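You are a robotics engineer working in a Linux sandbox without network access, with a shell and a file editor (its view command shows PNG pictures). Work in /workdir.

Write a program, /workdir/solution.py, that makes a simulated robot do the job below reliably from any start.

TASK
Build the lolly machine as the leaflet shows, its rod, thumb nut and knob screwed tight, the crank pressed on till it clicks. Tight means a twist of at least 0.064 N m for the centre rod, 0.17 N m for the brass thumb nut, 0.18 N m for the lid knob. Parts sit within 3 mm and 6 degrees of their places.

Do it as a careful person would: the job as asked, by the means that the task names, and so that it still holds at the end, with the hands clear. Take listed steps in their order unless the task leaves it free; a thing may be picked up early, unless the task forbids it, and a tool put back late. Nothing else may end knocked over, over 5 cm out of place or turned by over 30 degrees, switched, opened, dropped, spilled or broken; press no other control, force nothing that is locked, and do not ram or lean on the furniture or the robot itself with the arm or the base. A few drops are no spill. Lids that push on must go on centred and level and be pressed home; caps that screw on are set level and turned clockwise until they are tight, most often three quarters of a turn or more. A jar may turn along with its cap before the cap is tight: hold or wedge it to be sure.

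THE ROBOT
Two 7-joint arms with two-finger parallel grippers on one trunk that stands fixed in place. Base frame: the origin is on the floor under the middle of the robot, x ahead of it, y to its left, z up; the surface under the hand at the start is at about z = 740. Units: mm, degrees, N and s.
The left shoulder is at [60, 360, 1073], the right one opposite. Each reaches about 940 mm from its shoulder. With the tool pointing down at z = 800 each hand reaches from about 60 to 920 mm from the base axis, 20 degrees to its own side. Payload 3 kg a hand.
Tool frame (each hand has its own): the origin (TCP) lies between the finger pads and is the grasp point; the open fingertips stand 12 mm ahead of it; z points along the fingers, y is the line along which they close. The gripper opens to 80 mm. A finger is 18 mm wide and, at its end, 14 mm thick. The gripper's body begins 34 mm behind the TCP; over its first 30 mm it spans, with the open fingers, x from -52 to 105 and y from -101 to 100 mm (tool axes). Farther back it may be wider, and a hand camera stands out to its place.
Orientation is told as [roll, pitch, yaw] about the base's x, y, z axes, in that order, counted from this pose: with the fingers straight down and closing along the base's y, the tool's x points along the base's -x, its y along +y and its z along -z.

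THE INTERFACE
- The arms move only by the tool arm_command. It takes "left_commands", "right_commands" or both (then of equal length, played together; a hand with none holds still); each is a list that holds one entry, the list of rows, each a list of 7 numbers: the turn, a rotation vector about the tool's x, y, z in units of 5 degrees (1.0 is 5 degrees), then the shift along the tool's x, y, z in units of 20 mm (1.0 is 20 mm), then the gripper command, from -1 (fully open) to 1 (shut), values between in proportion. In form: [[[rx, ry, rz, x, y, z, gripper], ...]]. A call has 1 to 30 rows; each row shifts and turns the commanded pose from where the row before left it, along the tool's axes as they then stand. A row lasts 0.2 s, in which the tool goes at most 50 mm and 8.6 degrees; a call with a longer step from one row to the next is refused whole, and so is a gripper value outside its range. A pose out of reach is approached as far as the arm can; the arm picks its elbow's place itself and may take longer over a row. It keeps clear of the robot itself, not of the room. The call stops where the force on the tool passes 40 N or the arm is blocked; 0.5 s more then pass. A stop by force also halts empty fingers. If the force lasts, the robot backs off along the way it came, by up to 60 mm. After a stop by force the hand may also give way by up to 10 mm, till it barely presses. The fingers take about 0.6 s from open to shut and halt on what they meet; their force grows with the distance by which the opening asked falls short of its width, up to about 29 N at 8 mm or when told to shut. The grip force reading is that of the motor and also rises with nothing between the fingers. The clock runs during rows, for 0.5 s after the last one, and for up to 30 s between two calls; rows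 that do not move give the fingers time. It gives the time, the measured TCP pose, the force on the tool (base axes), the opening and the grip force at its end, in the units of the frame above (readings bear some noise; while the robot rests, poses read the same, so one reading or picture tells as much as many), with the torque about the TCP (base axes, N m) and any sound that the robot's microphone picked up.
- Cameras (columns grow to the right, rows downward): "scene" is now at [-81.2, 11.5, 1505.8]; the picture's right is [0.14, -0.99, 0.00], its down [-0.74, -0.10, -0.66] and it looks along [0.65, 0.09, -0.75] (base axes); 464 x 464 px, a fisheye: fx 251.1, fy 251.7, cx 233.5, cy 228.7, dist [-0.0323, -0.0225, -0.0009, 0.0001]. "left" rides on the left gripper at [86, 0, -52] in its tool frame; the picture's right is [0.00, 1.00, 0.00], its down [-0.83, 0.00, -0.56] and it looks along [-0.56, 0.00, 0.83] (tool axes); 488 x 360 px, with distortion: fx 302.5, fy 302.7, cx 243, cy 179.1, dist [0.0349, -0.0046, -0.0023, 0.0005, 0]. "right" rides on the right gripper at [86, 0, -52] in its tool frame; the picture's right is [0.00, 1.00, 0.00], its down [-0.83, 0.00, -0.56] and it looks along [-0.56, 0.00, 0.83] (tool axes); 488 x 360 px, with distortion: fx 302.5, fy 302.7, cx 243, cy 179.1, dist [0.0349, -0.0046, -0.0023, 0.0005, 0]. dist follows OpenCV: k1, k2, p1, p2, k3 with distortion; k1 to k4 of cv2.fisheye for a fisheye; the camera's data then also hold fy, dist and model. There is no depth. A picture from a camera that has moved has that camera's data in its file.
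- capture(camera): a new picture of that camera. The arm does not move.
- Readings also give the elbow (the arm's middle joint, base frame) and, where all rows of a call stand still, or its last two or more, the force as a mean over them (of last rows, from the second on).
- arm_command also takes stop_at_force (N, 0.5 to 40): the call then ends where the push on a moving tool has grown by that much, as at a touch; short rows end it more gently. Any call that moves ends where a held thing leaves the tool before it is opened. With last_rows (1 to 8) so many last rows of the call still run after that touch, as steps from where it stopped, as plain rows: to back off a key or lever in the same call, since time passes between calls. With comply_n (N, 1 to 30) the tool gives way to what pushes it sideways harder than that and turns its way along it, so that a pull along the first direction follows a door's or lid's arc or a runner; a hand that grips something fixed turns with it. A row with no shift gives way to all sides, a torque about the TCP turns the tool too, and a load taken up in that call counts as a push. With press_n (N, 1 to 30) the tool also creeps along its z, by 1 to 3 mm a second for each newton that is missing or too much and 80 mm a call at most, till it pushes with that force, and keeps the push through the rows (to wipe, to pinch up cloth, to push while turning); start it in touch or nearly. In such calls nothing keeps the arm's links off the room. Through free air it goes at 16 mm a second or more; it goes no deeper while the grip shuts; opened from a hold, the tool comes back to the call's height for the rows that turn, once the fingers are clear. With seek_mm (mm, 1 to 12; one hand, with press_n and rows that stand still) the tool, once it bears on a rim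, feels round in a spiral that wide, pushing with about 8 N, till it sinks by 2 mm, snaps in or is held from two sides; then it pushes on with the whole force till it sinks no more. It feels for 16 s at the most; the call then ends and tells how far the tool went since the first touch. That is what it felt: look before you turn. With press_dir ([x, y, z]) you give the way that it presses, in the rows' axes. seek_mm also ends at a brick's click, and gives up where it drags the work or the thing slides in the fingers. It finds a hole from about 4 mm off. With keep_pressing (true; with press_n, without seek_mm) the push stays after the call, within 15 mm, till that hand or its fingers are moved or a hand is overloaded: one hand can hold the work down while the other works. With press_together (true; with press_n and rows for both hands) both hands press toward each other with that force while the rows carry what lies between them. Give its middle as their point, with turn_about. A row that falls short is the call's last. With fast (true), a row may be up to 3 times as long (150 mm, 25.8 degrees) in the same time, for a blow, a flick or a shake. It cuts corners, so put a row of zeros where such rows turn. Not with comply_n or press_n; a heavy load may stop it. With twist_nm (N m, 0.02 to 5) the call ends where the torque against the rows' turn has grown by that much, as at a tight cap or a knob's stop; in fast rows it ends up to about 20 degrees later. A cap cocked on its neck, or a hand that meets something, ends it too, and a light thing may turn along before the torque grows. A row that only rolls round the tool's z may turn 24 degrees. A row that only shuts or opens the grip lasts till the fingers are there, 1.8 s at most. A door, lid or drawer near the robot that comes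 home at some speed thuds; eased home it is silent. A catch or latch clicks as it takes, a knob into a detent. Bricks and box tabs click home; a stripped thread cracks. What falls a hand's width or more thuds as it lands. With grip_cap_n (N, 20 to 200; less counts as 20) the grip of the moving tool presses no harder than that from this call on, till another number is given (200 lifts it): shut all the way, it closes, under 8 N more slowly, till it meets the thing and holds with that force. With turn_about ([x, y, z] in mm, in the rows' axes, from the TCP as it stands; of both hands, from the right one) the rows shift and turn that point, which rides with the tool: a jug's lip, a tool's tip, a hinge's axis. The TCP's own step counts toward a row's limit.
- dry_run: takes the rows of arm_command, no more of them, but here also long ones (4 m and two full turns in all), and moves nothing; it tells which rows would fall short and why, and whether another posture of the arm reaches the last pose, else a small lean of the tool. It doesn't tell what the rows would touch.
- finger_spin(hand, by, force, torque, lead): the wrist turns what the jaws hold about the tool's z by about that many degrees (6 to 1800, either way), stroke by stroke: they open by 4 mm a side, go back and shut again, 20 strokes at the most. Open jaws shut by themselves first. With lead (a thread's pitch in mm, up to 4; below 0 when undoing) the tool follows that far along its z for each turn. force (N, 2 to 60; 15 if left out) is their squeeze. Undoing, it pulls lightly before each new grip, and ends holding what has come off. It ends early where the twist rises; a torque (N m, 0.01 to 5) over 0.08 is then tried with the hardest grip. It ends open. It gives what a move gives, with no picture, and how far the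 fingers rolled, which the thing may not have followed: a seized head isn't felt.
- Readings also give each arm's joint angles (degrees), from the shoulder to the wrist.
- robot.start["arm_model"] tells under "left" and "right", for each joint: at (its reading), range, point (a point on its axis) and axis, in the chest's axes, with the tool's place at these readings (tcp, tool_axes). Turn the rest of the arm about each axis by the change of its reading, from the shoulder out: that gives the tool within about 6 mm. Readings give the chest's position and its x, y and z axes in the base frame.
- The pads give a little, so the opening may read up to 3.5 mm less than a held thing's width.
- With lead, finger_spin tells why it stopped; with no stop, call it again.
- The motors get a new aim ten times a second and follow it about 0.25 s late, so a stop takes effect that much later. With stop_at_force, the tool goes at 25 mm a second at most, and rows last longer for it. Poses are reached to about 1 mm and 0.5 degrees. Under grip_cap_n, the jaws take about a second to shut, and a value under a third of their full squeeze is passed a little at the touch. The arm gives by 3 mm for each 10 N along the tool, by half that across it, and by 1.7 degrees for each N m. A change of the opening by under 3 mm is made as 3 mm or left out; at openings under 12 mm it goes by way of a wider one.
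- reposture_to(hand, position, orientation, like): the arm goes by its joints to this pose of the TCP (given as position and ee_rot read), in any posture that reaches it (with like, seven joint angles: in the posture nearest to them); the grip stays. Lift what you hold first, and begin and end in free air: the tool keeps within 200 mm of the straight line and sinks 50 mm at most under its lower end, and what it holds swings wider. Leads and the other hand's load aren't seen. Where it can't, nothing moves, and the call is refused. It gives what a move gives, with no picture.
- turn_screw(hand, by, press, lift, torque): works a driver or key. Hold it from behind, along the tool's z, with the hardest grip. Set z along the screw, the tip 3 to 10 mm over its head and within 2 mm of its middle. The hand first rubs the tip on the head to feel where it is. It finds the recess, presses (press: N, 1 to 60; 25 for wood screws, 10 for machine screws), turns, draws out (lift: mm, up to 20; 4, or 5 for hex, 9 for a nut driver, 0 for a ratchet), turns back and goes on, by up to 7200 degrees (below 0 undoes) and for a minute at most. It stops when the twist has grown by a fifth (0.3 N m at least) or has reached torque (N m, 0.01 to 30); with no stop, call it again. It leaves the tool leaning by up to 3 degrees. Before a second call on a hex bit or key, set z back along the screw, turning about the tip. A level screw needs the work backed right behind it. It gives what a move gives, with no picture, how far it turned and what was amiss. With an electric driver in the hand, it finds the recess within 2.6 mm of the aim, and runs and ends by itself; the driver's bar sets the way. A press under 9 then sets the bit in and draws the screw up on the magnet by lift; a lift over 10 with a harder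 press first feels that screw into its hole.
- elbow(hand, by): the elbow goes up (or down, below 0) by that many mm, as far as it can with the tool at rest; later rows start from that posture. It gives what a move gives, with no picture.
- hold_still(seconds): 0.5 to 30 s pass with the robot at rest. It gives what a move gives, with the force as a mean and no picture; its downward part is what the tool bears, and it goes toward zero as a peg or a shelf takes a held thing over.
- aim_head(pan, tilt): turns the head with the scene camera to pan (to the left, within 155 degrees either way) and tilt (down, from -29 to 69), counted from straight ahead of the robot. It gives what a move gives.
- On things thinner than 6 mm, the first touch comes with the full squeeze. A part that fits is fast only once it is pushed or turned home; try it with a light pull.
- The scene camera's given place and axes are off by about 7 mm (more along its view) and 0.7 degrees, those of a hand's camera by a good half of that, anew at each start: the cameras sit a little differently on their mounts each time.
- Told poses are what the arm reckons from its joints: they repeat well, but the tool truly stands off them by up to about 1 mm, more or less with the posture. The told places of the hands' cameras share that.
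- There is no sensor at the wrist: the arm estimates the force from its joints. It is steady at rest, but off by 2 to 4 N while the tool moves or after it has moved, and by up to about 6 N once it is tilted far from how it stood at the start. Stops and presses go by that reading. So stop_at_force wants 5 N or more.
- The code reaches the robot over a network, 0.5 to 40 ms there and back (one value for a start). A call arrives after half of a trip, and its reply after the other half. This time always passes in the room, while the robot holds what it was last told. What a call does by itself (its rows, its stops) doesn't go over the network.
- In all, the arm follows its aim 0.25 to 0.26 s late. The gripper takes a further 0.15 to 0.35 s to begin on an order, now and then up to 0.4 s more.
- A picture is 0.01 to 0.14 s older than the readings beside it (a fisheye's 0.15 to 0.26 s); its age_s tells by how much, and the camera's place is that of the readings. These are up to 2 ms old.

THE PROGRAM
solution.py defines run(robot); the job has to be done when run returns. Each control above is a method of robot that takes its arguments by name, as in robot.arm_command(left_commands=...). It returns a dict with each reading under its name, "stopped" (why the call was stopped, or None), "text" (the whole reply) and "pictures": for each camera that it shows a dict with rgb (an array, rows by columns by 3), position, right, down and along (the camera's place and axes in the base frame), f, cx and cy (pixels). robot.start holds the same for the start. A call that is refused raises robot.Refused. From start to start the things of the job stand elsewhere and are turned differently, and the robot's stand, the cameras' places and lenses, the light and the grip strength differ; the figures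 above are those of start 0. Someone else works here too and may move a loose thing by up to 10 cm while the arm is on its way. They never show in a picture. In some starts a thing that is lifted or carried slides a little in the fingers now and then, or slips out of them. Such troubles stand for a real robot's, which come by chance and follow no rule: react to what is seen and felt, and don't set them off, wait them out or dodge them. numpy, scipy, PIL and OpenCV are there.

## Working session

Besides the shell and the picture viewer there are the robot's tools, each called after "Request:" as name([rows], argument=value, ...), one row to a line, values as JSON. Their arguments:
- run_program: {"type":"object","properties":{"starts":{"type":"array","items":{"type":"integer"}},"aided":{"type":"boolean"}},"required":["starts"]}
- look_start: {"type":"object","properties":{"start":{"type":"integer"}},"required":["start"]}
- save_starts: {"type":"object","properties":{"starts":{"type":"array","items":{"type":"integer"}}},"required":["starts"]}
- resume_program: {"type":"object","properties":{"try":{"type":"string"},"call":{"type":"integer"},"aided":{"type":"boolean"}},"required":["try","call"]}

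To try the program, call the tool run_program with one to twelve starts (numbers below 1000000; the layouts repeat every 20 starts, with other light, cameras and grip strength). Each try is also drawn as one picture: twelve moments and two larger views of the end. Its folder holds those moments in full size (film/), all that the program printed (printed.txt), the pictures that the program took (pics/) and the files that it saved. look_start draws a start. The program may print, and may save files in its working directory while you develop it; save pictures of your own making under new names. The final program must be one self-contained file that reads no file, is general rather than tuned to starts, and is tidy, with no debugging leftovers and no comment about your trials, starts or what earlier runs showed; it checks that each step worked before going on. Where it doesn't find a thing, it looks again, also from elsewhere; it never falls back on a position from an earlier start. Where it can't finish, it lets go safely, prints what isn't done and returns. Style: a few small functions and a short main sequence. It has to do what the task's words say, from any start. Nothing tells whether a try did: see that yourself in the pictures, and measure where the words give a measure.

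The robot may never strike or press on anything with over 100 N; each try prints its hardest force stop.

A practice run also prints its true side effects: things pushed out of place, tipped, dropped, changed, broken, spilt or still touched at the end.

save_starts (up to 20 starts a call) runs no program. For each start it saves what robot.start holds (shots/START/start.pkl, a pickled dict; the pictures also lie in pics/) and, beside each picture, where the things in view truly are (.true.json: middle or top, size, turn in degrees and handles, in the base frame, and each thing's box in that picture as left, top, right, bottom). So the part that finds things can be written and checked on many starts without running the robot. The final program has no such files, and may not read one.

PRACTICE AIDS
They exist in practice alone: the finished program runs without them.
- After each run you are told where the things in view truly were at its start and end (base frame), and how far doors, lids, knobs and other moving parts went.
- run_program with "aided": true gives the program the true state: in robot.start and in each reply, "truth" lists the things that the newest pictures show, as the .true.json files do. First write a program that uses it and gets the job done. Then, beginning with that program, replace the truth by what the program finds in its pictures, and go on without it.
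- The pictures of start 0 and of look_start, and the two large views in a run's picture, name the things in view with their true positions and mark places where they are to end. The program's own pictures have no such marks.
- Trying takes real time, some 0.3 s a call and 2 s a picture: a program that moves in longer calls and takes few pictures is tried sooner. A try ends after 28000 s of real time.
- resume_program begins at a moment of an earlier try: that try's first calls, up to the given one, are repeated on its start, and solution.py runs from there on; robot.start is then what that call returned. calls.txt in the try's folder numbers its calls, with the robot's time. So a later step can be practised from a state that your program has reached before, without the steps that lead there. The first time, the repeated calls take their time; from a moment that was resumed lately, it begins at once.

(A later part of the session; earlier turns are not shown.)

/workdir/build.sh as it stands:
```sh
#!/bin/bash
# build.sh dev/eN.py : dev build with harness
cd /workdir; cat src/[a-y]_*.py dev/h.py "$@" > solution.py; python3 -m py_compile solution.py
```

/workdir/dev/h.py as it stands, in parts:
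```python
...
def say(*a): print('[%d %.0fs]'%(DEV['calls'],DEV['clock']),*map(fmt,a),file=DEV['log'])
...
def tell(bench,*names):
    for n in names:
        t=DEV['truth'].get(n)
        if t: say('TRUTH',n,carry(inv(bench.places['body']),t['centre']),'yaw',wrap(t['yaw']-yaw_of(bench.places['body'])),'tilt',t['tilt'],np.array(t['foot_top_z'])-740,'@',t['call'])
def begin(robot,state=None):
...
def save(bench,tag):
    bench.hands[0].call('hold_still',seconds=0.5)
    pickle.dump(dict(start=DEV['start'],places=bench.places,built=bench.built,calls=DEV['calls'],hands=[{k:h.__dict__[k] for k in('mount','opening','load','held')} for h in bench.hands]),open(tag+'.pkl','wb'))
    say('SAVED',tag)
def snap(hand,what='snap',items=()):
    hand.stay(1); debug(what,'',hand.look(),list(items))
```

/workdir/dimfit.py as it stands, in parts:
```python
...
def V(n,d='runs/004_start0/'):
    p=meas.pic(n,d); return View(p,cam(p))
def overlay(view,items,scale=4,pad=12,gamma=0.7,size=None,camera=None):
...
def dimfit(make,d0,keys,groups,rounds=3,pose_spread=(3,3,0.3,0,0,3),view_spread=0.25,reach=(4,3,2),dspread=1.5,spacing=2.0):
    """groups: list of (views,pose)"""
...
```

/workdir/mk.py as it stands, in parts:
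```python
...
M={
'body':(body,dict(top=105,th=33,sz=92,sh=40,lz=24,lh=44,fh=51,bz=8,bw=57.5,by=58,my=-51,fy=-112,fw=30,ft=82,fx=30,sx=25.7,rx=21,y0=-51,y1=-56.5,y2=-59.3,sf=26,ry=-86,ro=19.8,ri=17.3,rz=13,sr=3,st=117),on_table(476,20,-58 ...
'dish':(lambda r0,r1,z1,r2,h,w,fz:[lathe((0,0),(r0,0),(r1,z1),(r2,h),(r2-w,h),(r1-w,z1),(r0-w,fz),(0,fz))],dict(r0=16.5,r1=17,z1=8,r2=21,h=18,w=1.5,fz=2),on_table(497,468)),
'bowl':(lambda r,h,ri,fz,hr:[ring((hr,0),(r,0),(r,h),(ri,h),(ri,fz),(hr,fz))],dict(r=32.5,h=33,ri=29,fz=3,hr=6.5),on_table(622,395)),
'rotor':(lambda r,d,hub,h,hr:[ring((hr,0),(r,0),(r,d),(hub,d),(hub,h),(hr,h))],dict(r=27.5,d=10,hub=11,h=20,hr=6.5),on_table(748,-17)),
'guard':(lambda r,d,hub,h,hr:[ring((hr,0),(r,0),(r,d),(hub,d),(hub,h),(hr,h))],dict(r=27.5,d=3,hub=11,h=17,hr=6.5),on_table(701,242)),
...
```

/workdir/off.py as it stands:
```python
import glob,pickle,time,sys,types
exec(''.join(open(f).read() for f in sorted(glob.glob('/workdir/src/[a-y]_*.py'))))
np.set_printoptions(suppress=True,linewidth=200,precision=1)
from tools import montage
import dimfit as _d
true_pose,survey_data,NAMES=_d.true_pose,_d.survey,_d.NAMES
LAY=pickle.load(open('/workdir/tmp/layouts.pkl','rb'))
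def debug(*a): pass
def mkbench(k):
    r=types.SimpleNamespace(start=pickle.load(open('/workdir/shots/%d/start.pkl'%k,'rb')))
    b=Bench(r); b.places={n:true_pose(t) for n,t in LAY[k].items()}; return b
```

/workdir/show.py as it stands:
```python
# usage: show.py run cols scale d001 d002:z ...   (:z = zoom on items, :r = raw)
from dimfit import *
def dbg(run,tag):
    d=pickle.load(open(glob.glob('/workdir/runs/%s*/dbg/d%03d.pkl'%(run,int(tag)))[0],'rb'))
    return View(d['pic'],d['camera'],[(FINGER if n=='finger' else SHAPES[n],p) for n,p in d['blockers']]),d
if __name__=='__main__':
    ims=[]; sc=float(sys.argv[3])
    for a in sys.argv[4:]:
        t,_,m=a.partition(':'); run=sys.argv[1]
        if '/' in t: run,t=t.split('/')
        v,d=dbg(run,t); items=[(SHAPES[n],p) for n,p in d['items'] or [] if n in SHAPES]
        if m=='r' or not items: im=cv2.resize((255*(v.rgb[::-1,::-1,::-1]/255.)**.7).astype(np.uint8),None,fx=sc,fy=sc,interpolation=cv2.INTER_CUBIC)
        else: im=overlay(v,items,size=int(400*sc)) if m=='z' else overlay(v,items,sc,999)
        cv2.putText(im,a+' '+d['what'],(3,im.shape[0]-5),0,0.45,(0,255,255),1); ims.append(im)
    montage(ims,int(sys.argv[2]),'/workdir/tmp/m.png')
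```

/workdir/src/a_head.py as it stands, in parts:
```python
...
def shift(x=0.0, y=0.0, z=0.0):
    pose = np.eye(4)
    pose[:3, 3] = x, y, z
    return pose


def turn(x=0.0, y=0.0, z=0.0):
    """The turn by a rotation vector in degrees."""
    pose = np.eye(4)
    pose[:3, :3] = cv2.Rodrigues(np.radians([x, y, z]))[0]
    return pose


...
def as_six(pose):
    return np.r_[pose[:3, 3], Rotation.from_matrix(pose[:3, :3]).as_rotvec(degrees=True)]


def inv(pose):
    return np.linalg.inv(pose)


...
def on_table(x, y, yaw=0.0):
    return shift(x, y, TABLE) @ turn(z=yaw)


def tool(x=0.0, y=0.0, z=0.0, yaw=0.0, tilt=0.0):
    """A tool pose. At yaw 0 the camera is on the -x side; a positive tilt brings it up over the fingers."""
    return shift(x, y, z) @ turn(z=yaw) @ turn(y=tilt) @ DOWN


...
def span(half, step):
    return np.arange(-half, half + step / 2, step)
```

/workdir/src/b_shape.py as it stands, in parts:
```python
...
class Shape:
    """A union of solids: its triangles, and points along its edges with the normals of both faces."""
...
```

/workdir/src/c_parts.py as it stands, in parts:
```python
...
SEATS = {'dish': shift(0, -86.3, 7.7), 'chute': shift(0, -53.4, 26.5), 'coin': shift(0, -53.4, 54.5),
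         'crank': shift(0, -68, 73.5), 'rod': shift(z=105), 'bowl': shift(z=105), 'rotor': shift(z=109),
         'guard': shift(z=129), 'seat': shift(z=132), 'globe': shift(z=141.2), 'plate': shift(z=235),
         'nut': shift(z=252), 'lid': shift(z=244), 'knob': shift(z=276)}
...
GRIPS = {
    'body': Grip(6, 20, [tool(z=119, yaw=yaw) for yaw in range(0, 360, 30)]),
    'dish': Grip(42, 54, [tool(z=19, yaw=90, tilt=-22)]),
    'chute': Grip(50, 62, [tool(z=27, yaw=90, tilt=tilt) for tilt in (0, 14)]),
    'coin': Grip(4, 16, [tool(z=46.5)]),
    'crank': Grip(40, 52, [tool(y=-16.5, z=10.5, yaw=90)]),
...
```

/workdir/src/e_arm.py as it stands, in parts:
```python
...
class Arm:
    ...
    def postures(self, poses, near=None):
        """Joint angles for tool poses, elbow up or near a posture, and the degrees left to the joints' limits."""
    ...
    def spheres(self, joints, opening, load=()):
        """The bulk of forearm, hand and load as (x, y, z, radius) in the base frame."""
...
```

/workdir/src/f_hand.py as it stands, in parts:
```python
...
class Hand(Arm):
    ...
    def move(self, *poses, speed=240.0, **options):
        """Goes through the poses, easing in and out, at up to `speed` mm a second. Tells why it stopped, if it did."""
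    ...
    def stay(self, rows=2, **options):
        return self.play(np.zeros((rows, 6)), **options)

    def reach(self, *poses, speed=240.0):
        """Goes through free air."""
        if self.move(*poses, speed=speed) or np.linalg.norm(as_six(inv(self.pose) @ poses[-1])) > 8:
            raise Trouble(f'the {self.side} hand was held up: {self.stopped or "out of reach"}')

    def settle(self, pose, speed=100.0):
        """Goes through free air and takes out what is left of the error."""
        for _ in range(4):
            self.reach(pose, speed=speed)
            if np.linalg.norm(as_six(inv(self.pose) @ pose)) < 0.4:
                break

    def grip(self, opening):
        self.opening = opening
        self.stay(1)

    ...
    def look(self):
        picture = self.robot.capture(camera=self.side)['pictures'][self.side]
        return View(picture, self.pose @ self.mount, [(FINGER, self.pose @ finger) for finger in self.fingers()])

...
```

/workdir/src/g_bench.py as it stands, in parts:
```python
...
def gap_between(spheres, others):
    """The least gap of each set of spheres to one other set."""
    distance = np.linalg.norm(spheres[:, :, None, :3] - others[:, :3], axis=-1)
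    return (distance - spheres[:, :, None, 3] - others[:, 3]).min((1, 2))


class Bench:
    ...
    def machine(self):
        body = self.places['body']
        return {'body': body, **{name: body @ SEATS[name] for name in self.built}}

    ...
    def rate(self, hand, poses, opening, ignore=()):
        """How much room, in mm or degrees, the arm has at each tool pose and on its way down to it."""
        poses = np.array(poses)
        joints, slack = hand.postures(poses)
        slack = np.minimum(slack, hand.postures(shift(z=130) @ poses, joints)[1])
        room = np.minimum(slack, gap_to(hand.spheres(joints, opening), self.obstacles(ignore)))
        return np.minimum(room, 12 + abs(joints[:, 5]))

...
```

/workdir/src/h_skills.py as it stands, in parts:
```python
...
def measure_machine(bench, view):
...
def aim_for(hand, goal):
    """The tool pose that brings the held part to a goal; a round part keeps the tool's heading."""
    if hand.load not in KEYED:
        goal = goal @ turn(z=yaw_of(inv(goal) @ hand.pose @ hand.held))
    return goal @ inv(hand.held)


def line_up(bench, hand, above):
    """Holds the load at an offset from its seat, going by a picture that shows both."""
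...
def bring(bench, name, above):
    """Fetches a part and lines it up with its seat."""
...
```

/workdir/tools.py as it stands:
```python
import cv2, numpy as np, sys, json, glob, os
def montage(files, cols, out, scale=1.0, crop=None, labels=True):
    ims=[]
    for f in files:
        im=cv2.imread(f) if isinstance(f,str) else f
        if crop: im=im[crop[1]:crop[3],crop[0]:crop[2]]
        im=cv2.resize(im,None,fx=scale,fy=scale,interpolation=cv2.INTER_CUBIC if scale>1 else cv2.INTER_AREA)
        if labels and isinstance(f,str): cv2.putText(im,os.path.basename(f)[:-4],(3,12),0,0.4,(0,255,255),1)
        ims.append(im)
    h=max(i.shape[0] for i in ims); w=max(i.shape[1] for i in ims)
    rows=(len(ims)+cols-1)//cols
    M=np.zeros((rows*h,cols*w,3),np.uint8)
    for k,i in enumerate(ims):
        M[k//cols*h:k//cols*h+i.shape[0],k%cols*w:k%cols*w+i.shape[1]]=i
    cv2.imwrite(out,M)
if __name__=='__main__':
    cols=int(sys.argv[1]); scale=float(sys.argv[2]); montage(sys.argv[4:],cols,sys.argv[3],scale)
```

```bash
cd /workdir && cat >> src/h_skills.py <<'E'
def brace_poses():
    """Tool poses in the body's frame with the shut fingertips just behind it, opposite the crank shaft."""
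    poses = []
    for roll, (yaw, tilt) in itertools.product(span(50, 12.5), [(-90, -12), (-90, -25), (-90, -38), (90, 50)]):
        pose = turn(y=roll) @ tool(yaw=yaw, tilt=tilt)
        poses.append(shift(0, 42, 76) @ pose @ shift(-8.7 * np.sign(tilt), 0, -12))
    return np.array(poses)


def plan_brace(bench, hand, pressing):
    """The room and the pose for the other hand to back the body while `hand` is at the pose `pressing`."""
    other, poses = bench.other(hand), bench.places['body'] @ brace_poses()
    apart = gap_between(other.spheres(other.postures(poses)[0], 0), hand.spheres(hand.postures([pressing])[0], 40)[0])
    room = np.minimum(bench.rate(other, poses, 0, bench.machine()), apart)
    return room.max(), poses[room.argmax()]


E
cat > dev/common.py <<'E'
def leave(bench,hand,name,opening,up=50):
    hand.grip(opening); hand.load=None; bench.built.append(name)
    hand.reach(shift(z=up)@hand.pose,speed=100); hand.stay(); measure_machine(bench,hand.look()); tell(bench,'body',name); save(bench,name)
def off(bench,hand): return as_six(inv(bench.places['body']@SEATS[hand.load])@hand.pose@hand.held)
def lower(bench,hand,stop,press=8):
    name=hand.load
    hand.move(aim_for(hand,bench.places['body']@shift(z=stop)@SEATS[name]),speed=25,stop_at_force=5)
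    say('down',off(bench,hand),hand.force)
    if off(bench,hand)[2]>stop+2.5:
        hand.stay(5,press_n=press,seek_mm=3,press_dir=[float(v) for v in -hand.pose[2,:3]]); say('sought',off(bench,hand),hand.force)
    snap(hand)
E
cat > dev/e7.py <<'E'
def run(robot):
    bench=begin(robot,'018*/chute.pkl')
    hand=bring(bench,'coin',shift(z=34)); lower(bench,hand,13); leave(bench,hand,'coin',9)
    hand=bring(bench,'crank',shift(y=-14,z=14)); snap(hand)
    line_up(bench,hand,shift(y=-11))
    room,pose=plan_brace(bench,hand,hand.pose); say('brace',room,as_six(inv(bench.places['body'])@pose)); save(bench,'crank0')
E
./build.sh dev/common.py dev/e7.py; cat > tmp/p1.py <<'E'
from off import *
b=mkbench(0); b.places={}
h=b.hands[0]; yaws=np.arange(-210,-20,15)
print('yaw    ',' '.join('%4d'%y for y in yaws))
for x,y in [(450,0),(550,0),(674,-20),(550,150),(550,-150)]:
    r=[]
    for a in yaws:
        b.places['body']=B=on_table(x,y,a); r.append(plan_brace(b,h,B@SEATS['crank']@GRIPS['crank'].poses[0])[0])
    print(x,'%4d'%y,' '.join('%4d'%v for v in r))
E
python3 - < tmp/p1.py
```

```text
yaw     -210 -195 -180 -165 -150 -135 -120 -105  -90  -75  -60  -45  -30
450    0   45   53   59   61   60   62   63   56   50   19    2   -7  -13
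550    0   55   61   60   61   63   57   54   42   25    8   -5  -27  -34
674  -20   57   56   56   54   51   46   35   28   13   -1  -65  -68  -63
550  150   58   57   56   55   54   52   46   35   29   14    2  -99  -67
550 -150   53   62   61   63   64   60   54   45   10    1   -4   -9  -17
```

Request:
resume_program(try="018_start22", call=66, aided=true)

```text
start 22: the program ran to its end; ended at 150 s after 58 calls; force stops 0; side effects: lolly crank is still touched; picture: runs/019_start22/film.png
truly, at the start (base frame, mm): lolly machine body middle [647.0, -18.0, 798.0], turned -94.0 degrees; catch dish middle [795.0, -144.0, 749.0], turned -37.0 degrees; chute plate middle [447.0, -14.0, 752.0], turned -41.0 degrees; coin mechanism middle [496.0, 169.0, 771.0], turned -89.0 degrees; feed bowl middle [712.0, 156.0, 757.0], turned -131.0 degrees; portion rotor middle [670.0, 299.0, 750.0], turned -35.0 degrees; rotor guard middle [425.0, 176.0, 749.0], turned 3.0 degrees; globe seat middle [589.0, -395.0, 748.0], turned 45.0 degrees; clear globe middle [785.0, -305.0, 790.0], turned -35.0 degrees; globe top plate middle [721.0, -442.0, 749.0], turned 49.0 degrees; domed lid middle [668.0, -139.0, 756.0], turned 87.0 degrees; crank handle middle [602.0, 343.0, 748.0], turned 103.0 degrees; centre rod middle [506.0, 84.0, 838.0], turned -89.0 degrees; lid knob middle [569.0, -162.0, 751.0], turned -50.0 degrees; timber parts holder middle [505.0, 179.0, 757.0], turned -89.0 degrees
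truly, at the end (base frame, mm): lolly machine body middle [646.0, -21.0, 798.0], turned -96.0 degrees; catch dish middle [588.0, -15.0, 757.0], turned -110.0 degrees; chute plate middle [611.0, -17.0, 780.0], turned -96.0 degrees; coin mechanism middle [609.0, -19.0, 833.0], turned -95.0 degrees; feed bowl middle [712.0, 156.0, 757.0], turned -131.0 degrees; portion rotor middle [670.0, 299.0, 750.0], turned -35.0 degrees; rotor guard middle [425.0, 176.0, 749.0], turned 3.0 degrees; globe seat middle [589.0, -395.0, 748.0], turned 45.0 degrees; clear globe middle [785.0, -305.0, 790.0], turned -35.0 degrees; globe top plate middle [721.0, -442.0, 749.0], turned 49.0 degrees; domed lid middle [668.0, -139.0, 756.0], turned 87.0 degrees; crank handle middle [583.0, -15.0, 813.0], turned -96.0 degrees; centre rod middle [506.0, 84.0, 838.0], turned -89.0 degrees; lid knob middle [569.0, -162.0, 751.0], turned -50.0 degrees; timber parts holder middle [504.0, 179.0, 757.0], turned -89.0 degrees; lolly machine leaflet middle [983.0, 115.0, 873.0], turned -77.0 degrees
```

```bash
cd /workdir && ./lg
```

```text
[66 0s] plan coin  left 5.81
[72 79s] measure coin d001 [ 0.08  0.81 -0.03  0.   -0.01 -0.39] 0.44
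[78 85s] gripped coin  4.6 [-0.5  1.1  0. ]
[83 92s] load coin d002 [-0.27  0.63  0.77 -0.68  0.87 -1.42] 0.54
[83 92s] machine  d003 [0.39 0.83 0.06 0.21] [0.39 0.72 0.61]
[88 96s]    > arm_command stopped in row 3 (left hand): the force on the tool changed by as much as was asked; the commanded pose now lies on the row's line, as far along as the tool got
[88 96s] down [-0.17  0.47 26.98 -0.04  0.08 -0.03] [-0.9  0.3  0.2]
[89 113s]    > arm_command the left tool went since the first touch: [-0.9, 1.1, -5.8]
[89 113s] sought [-0.52 -0.23 20.89  0.25 -0.52  1.48] [-1.6  0.4  5.3]
[91 114s] snap  d004
[95 118s] machine  d005 [ 3.5  -0.94  0.06 -1.73] [0.45 0.63 0.57 0.12]
[95 118s] TRUTH body [ -0.47 -27.33  58.17] yaw -0.41 tilt 0 [  0. 117.] @ 95
[95 118s] TRUTH coin [  1.14 -64.35  93.17] yaw 0.59 tilt 91 [ 59. 126.] @ 95
[96 119s] SAVED coin
[96 119s] plan crank  left 11.83
[100 124s] measure crank d006 [ 0.32 -0.03  0.01  0.   -0.22 -0.89] 0.39
[106 131s] gripped crank  39.3 [-1.1 -0.5  0.5]
[111 140s] load crank d007 [-0.39  0.09 -0.29  0.2   1.84 -0.16] 0.42
[111 140s] machine  d008 [ 0.54  0.74  0.06 -0.65] [0.41 0.49 0.48 0.17]
[117 144s] snap  d009
[119 145s] load crank d010 [-0.14 -0.    0.06 -0.31  0.69 -0.18] 0.43
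[119 145s] machine  d011 [-0.05  0.23  0.07 -0.11] [0.42 0.56 0.46 0.18]
[123 148s] brace 23.69 [   4.38   54.96   81.71 -103.78 -120.67   62.98]
[124 150s] SAVED crank0
```

```bash
cd /workdir && python3 show.py 019 3 1.25 1:z 2:z 3 4:r 5:r 9:r
```

```text
(no output)
```

View /workdir/tmp/m.png

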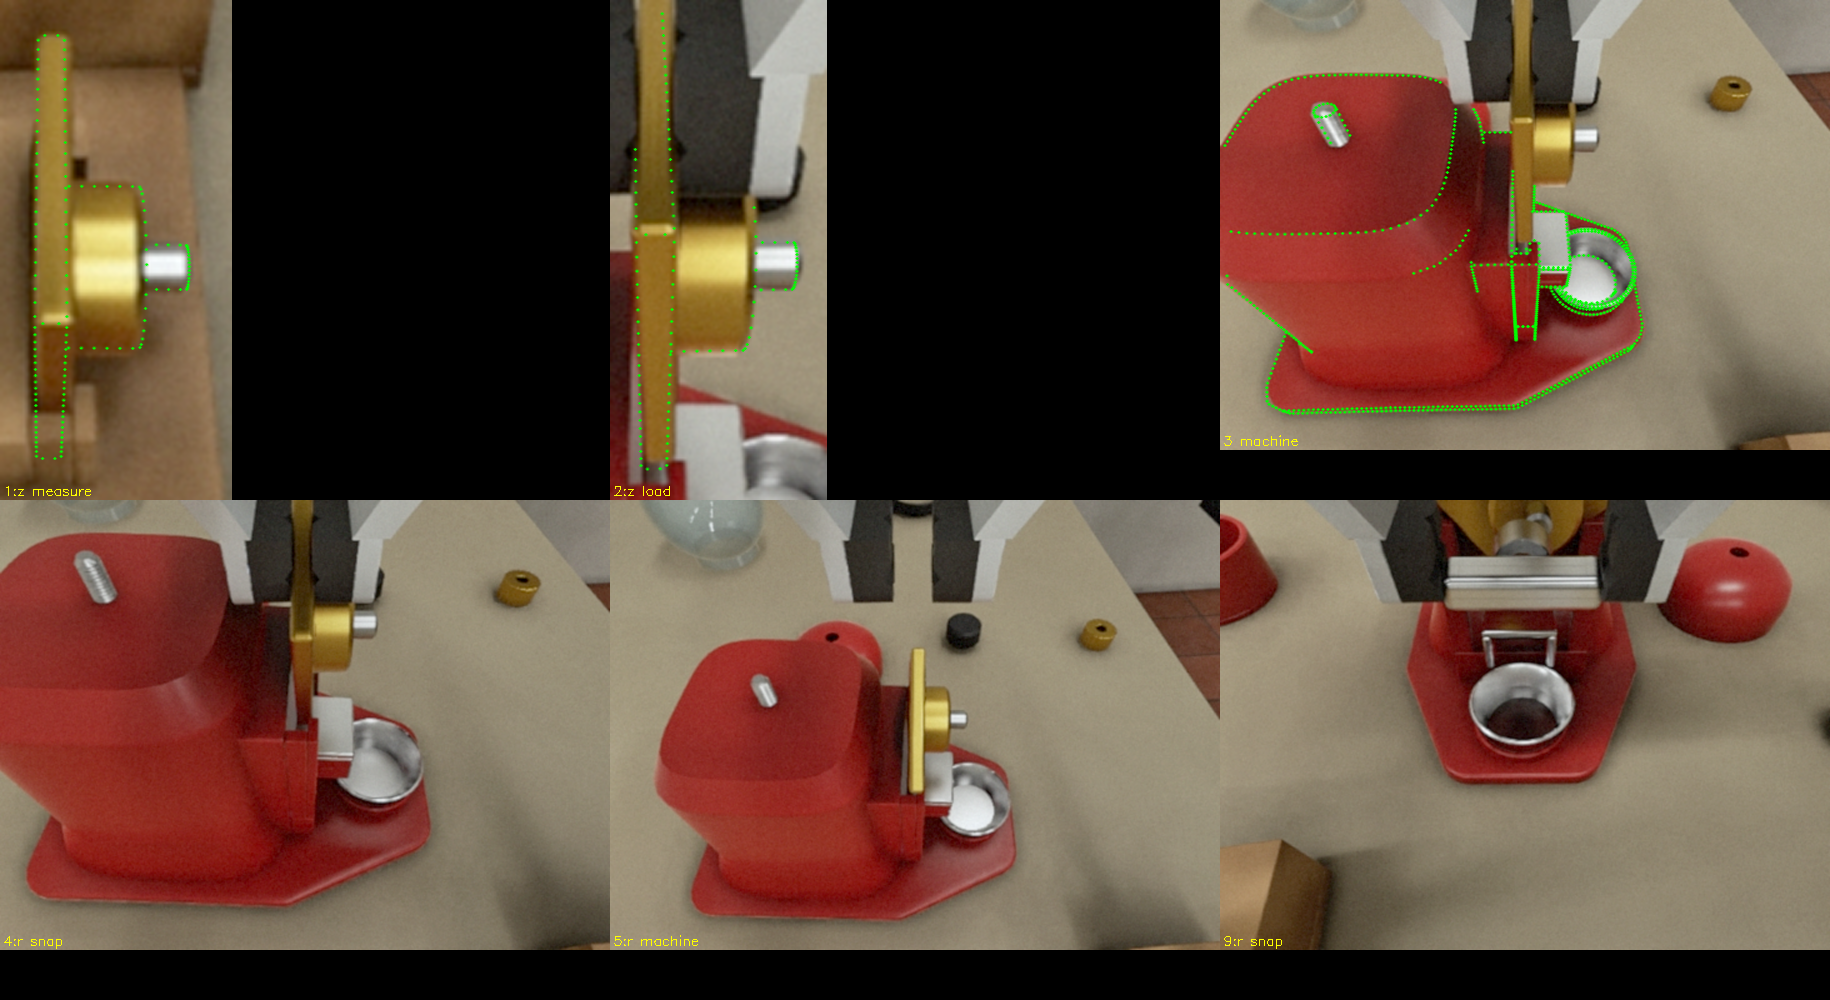

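```bash
cd /workdir && cat > tmp/f3.py <<'E'
from mk import *
from show import dbg
ims=[]
def G(run,i):
    v,d=dbg(run,i); return [v],d['items'][0][1]
def do(name,make,d0,keys,extra):
    old=[V(os.path.basename(f)[:-4]) for f in sorted(glob.glob('runs/004_start0/%s_*.pkl'%name))]
    groups=[(old,M[name][2])]+extra
    d,poses=dimfit(make,d0,keys,groups,pose_spread=(1,1,.5,1,1,2),reach=(3,2,2),spacing=1.0)
    sh=Shape(*make(**d))
    for (vs,_),p in list(zip(groups,poses))[:3]:
        for v in vs[-2:]: ims.append(overlay(v,[(sh,p)],size=330))
import os
do('coin',M['coin'][0],dict(w=24.9,t=2.5,h=46,bz=19,br=13,bl=14.5,sr=3.6,sl=22),['w','t','bz','br','bl','sr','sl','h'],[G('019',1),G('019',2),G('018',16)])
do('chute',M['chute'][0],dict(w=24.9,t=2.4,h=28,hw=14,hd=20,z0=5.3,z1=23.5,wt=3),['w','t','hw','hd','z0','z1','wt','h'],[G('018',8),G('018',9),G('017',8)])
do('crank',M['crank'][0],dict(w=19.8,t=4.8,hl=10.2,hr=8,L=21.7,br=3.6),['w','t','hl','hr','L'],[G('019',6),G('019',7),G('018',22),G('018',23)])
montage(ims,4,'tmp/m.png')
E
python3 - < tmp/f3.py 2>&1 | cut -c1-400
cat > dev/e7.py <<'E'
def run(robot):
    bench=begin(robot,'019*/coin.pkl'); hand=bench.hands[0]; B=bench.places['body']
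    hand.opening=0; hand.settle(B@tool(0,-55,135))
    for z in np.arange(129,111,-1.5):
        hand.move(B@tool(0,-55,z),speed=25); say(z,(inv(B)@hand.pose)[2,3]-12.5-100.5,hand.force)
        if hand.force[2]>20: break
    hand.reach(B@tool(0,-55,160)); snap(hand); tell(bench,'coin','body')
E
./build.sh dev/common.py dev/e7.py
```

```text
{'w': 24.9, 't': 2.5, 'h': 46.0, 'bz': 19.0, 'br': 13.0, 'bl': 14.5, 'sr': 3.6, 'sl': 22.0}
  shares [0.56 0.53 0.5  0.33 0.57 0.55 0.6 ] pose [array([486.8 , 290.09, 747.25,   2.46,  -3.67, -92.44]), array([508.99, 169.6 , 747.7 ,   3.92,  -2.98, -89.48]), array([621.93, -14.92, 828.36,   1.65,  -1.08, -93.6 ]), array([622.29, -16.54, 834.91,   1.32,  -0.56, -92.45])] vshift 0.05
{'w': 24.9, 't': 2.4, 'h': 28.0, 'hw': 14.0, 'hd': 20.0, 'z0': 5.3, 'z1': 23.5, 'wt': 3.0}
  shares [0.59 0.51 0.38 0.47 0.64 0.8  0.52] pose [array([620.48, 198.19, 740.18,   2.04,  25.07, 171.56]), array([454.95,  -4.95, 740.6 ,  16.63,  -5.22, -40.86]), array([621.28, -16.47, 833.31,  -1.  ,   1.06, -93.44]), array([456.25,  -5.13, 740.92,  16.25,  -6.22, -41.5 ])] vshift 0.05
{'w': 19.8, 't': 4.8, 'hl': 10.2, 'hr': 8.0, 'L': 21.7, 'br': 3.6}
  shares [0.33 0.54 0.56 0.45 0.35 0.48 0.58] pose [array([634.31,   2.64, 749.53,  13.5 ,   7.51,  37.95]), array([592.01, 339.69, 750.56,   9.2 ,   9.92, 102.02]), array([591.48, -16.67, 826.82,  -1.35,   1.46, -95.06]), array([592.18, 340.7 , 750.88,   8.06,  10.41, 102.55]), array([592.31, -14.  , 812.74,  -0.19,   1.35, -92.74])] vshift 0.01
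```

View /workdir/tmp/m.png

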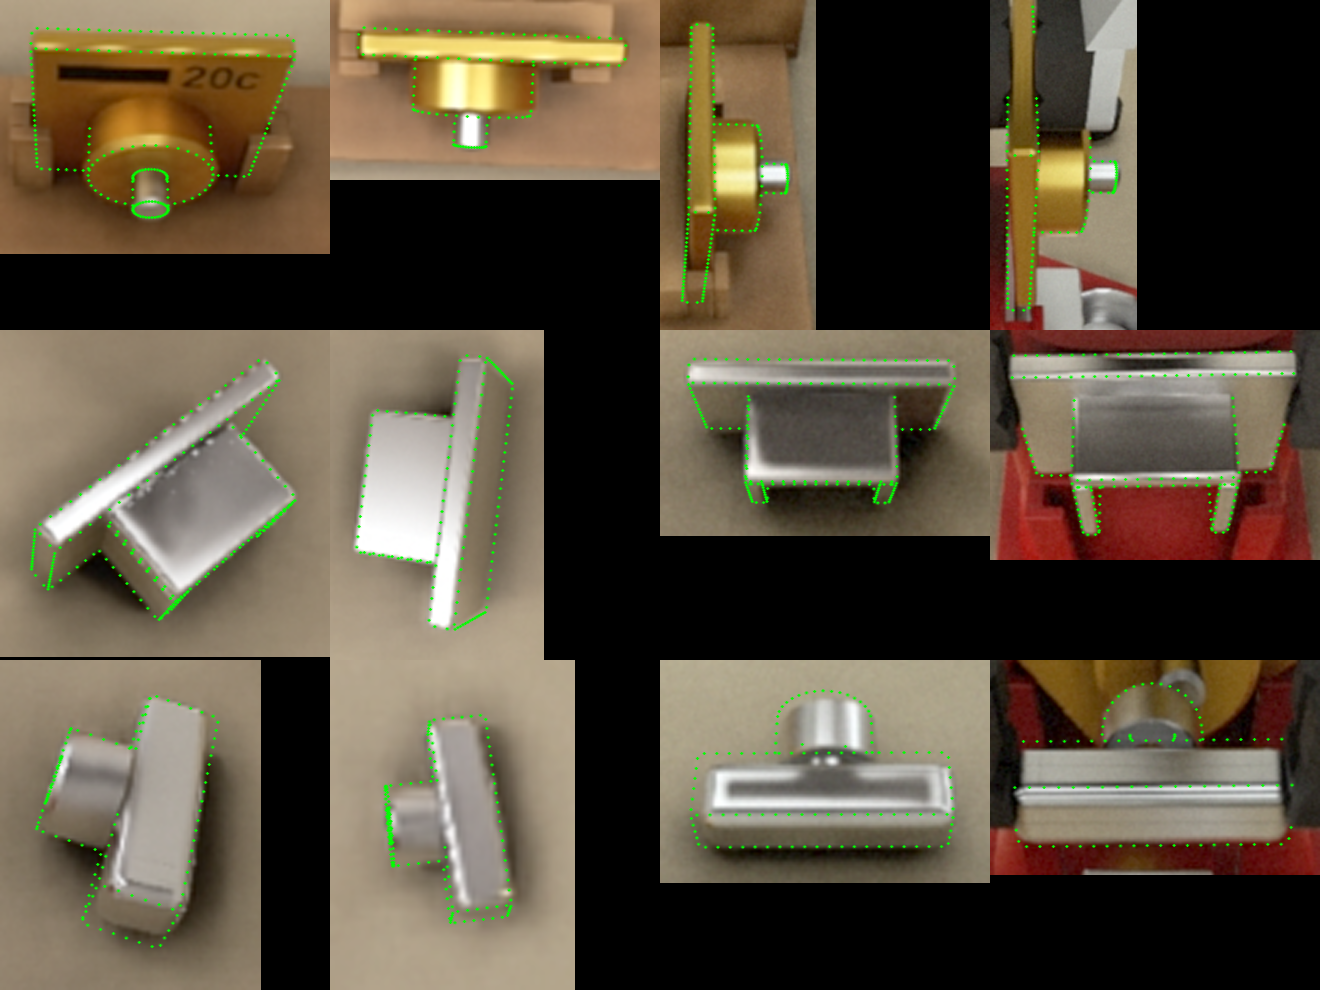

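Request:
resume_program(try="019_start22", call=96, aided=true)

```text
start 22: the program crashed; ended at 132 s after 13 calls; force stops 1, the hardest at 51 N; side effects: lolly coin is still touched; picture: runs/020_start22/film.png
truly, at the start (base frame, mm): lolly machine body middle [647.0, -18.0, 798.0], turned -94.0 degrees; catch dish middle [795.0, -144.0, 749.0], turned -37.0 degrees; chute plate middle [447.0, -14.0, 752.0], turned -41.0 degrees; coin mechanism middle [496.0, 169.0, 771.0], turned -89.0 degrees; feed bowl middle [712.0, 156.0, 757.0], turned -131.0 degrees; portion rotor middle [670.0, 299.0, 750.0], turned -35.0 degrees; rotor guard middle [425.0, 176.0, 749.0], turned 3.0 degrees; globe seat middle [589.0, -395.0, 748.0], turned 45.0 degrees; clear globe middle [785.0, -305.0, 790.0], turned -35.0 degrees; globe top plate middle [721.0, -442.0, 749.0], turned 49.0 degrees; domed lid middle [668.0, -139.0, 756.0], turned 87.0 degrees; crank handle middle [602.0, 343.0, 748.0], turned 103.0 degrees; centre rod middle [506.0, 84.0, 838.0], turned -89.0 degrees; lid knob middle [569.0, -162.0, 751.0], turned -50.0 degrees; timber parts holder middle [505.0, 179.0, 757.0], turned -89.0 degrees
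truly, at the end (base frame, mm): lolly machine body middle [640.0, -19.0, 798.0], turned -98.0 degrees; catch dish middle [582.0, -12.0, 757.0], turned -112.0 degrees; chute plate middle [605.0, -14.0, 780.0], turned -98.0 degrees; feed bowl middle [712.0, 156.0, 757.0], turned -131.0 degrees; portion rotor middle [670.0, 299.0, 750.0], turned -35.0 degrees; rotor guard middle [425.0, 176.0, 749.0], turned 3.0 degrees; globe seat middle [589.0, -395.0, 748.0], turned 45.0 degrees; clear globe middle [785.0, -305.0, 790.0], turned -35.0 degrees; globe top plate middle [721.0, -442.0, 749.0], turned 49.0 degrees; domed lid middle [668.0, -139.0, 756.0], turned 87.0 degrees; crank handle middle [602.0, 343.0, 748.0], turned 103.0 degrees; centre rod middle [506.0, 84.0, 838.0], turned -89.0 degrees; timber parts holder middle [504.0, 179.0, 757.0], turned -89.0 degrees; lolly machine leaflet middle [983.0, 115.0, 873.0], turned -77.0 degrees
Traceback (most recent call last):
  File "solution.py", line 823, in run
    hand.reach(B@tool(0,-55,160)); snap(hand); tell(bench,'coin','body')
    ~~~~~~~~~~^^^^^^^^^^^^^^^^^^^
  File "solution.py", line 524, in reach
    raise Trouble(f'the {self.side} hand was held up: {self.stopped or "out of reach"}')
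<run_path>.Trouble: the left hand was held up: out of reach
```

```bash
cd /workdir && ./lg
```

```text
[101 124s]    > arm_command stops so far: 1, the hardest at 51 N | stopped in row 3 (left hand): the force on the tool passed its limit at 51 N (the readings are from after the stop); the commanded pose is now the measured one
[101 124s] 129.0 24.97 [ 0.  -0.1  0.3]
[102 125s]    > arm_command stops so far: 1, the hardest at 51 N
[102 125s] 127.5 20.17 [0.7 1.8 8.8]
[103 126s]    > arm_command stops so far: 1, the hardest at 51 N
[103 126s] 126.0 20.07 [ 1.7  2.5 19.9]
[104 127s]    > arm_command stops so far: 1, the hardest at 51 N
[104 127s] 124.5 9.57 [ 5.7 -1.6 16.9]
[105 128s]    > arm_command stops so far: 1, the hardest at 51 N
[105 128s] 123.0 9.47 [ 5.6 -1.3 15.9]
[106 129s]    > arm_command stops so far: 1, the hardest at 51 N
[106 129s] 121.5 9.47 [ 6.2 -2.9 17.1]
[107 130s]    > arm_command stops so far: 1, the hardest at 51 N
[107 130s] 120.0 7.87 [ 6.2 -1.8 18.9]
[108 131s]    > arm_command stops so far: 1, the hardest at 51 N
[108 131s] 118.5 7.77 [ 7.3 -2.1 21.5]
[109 132s]    > arm_command stops so far: 1, the hardest at 51 N
```

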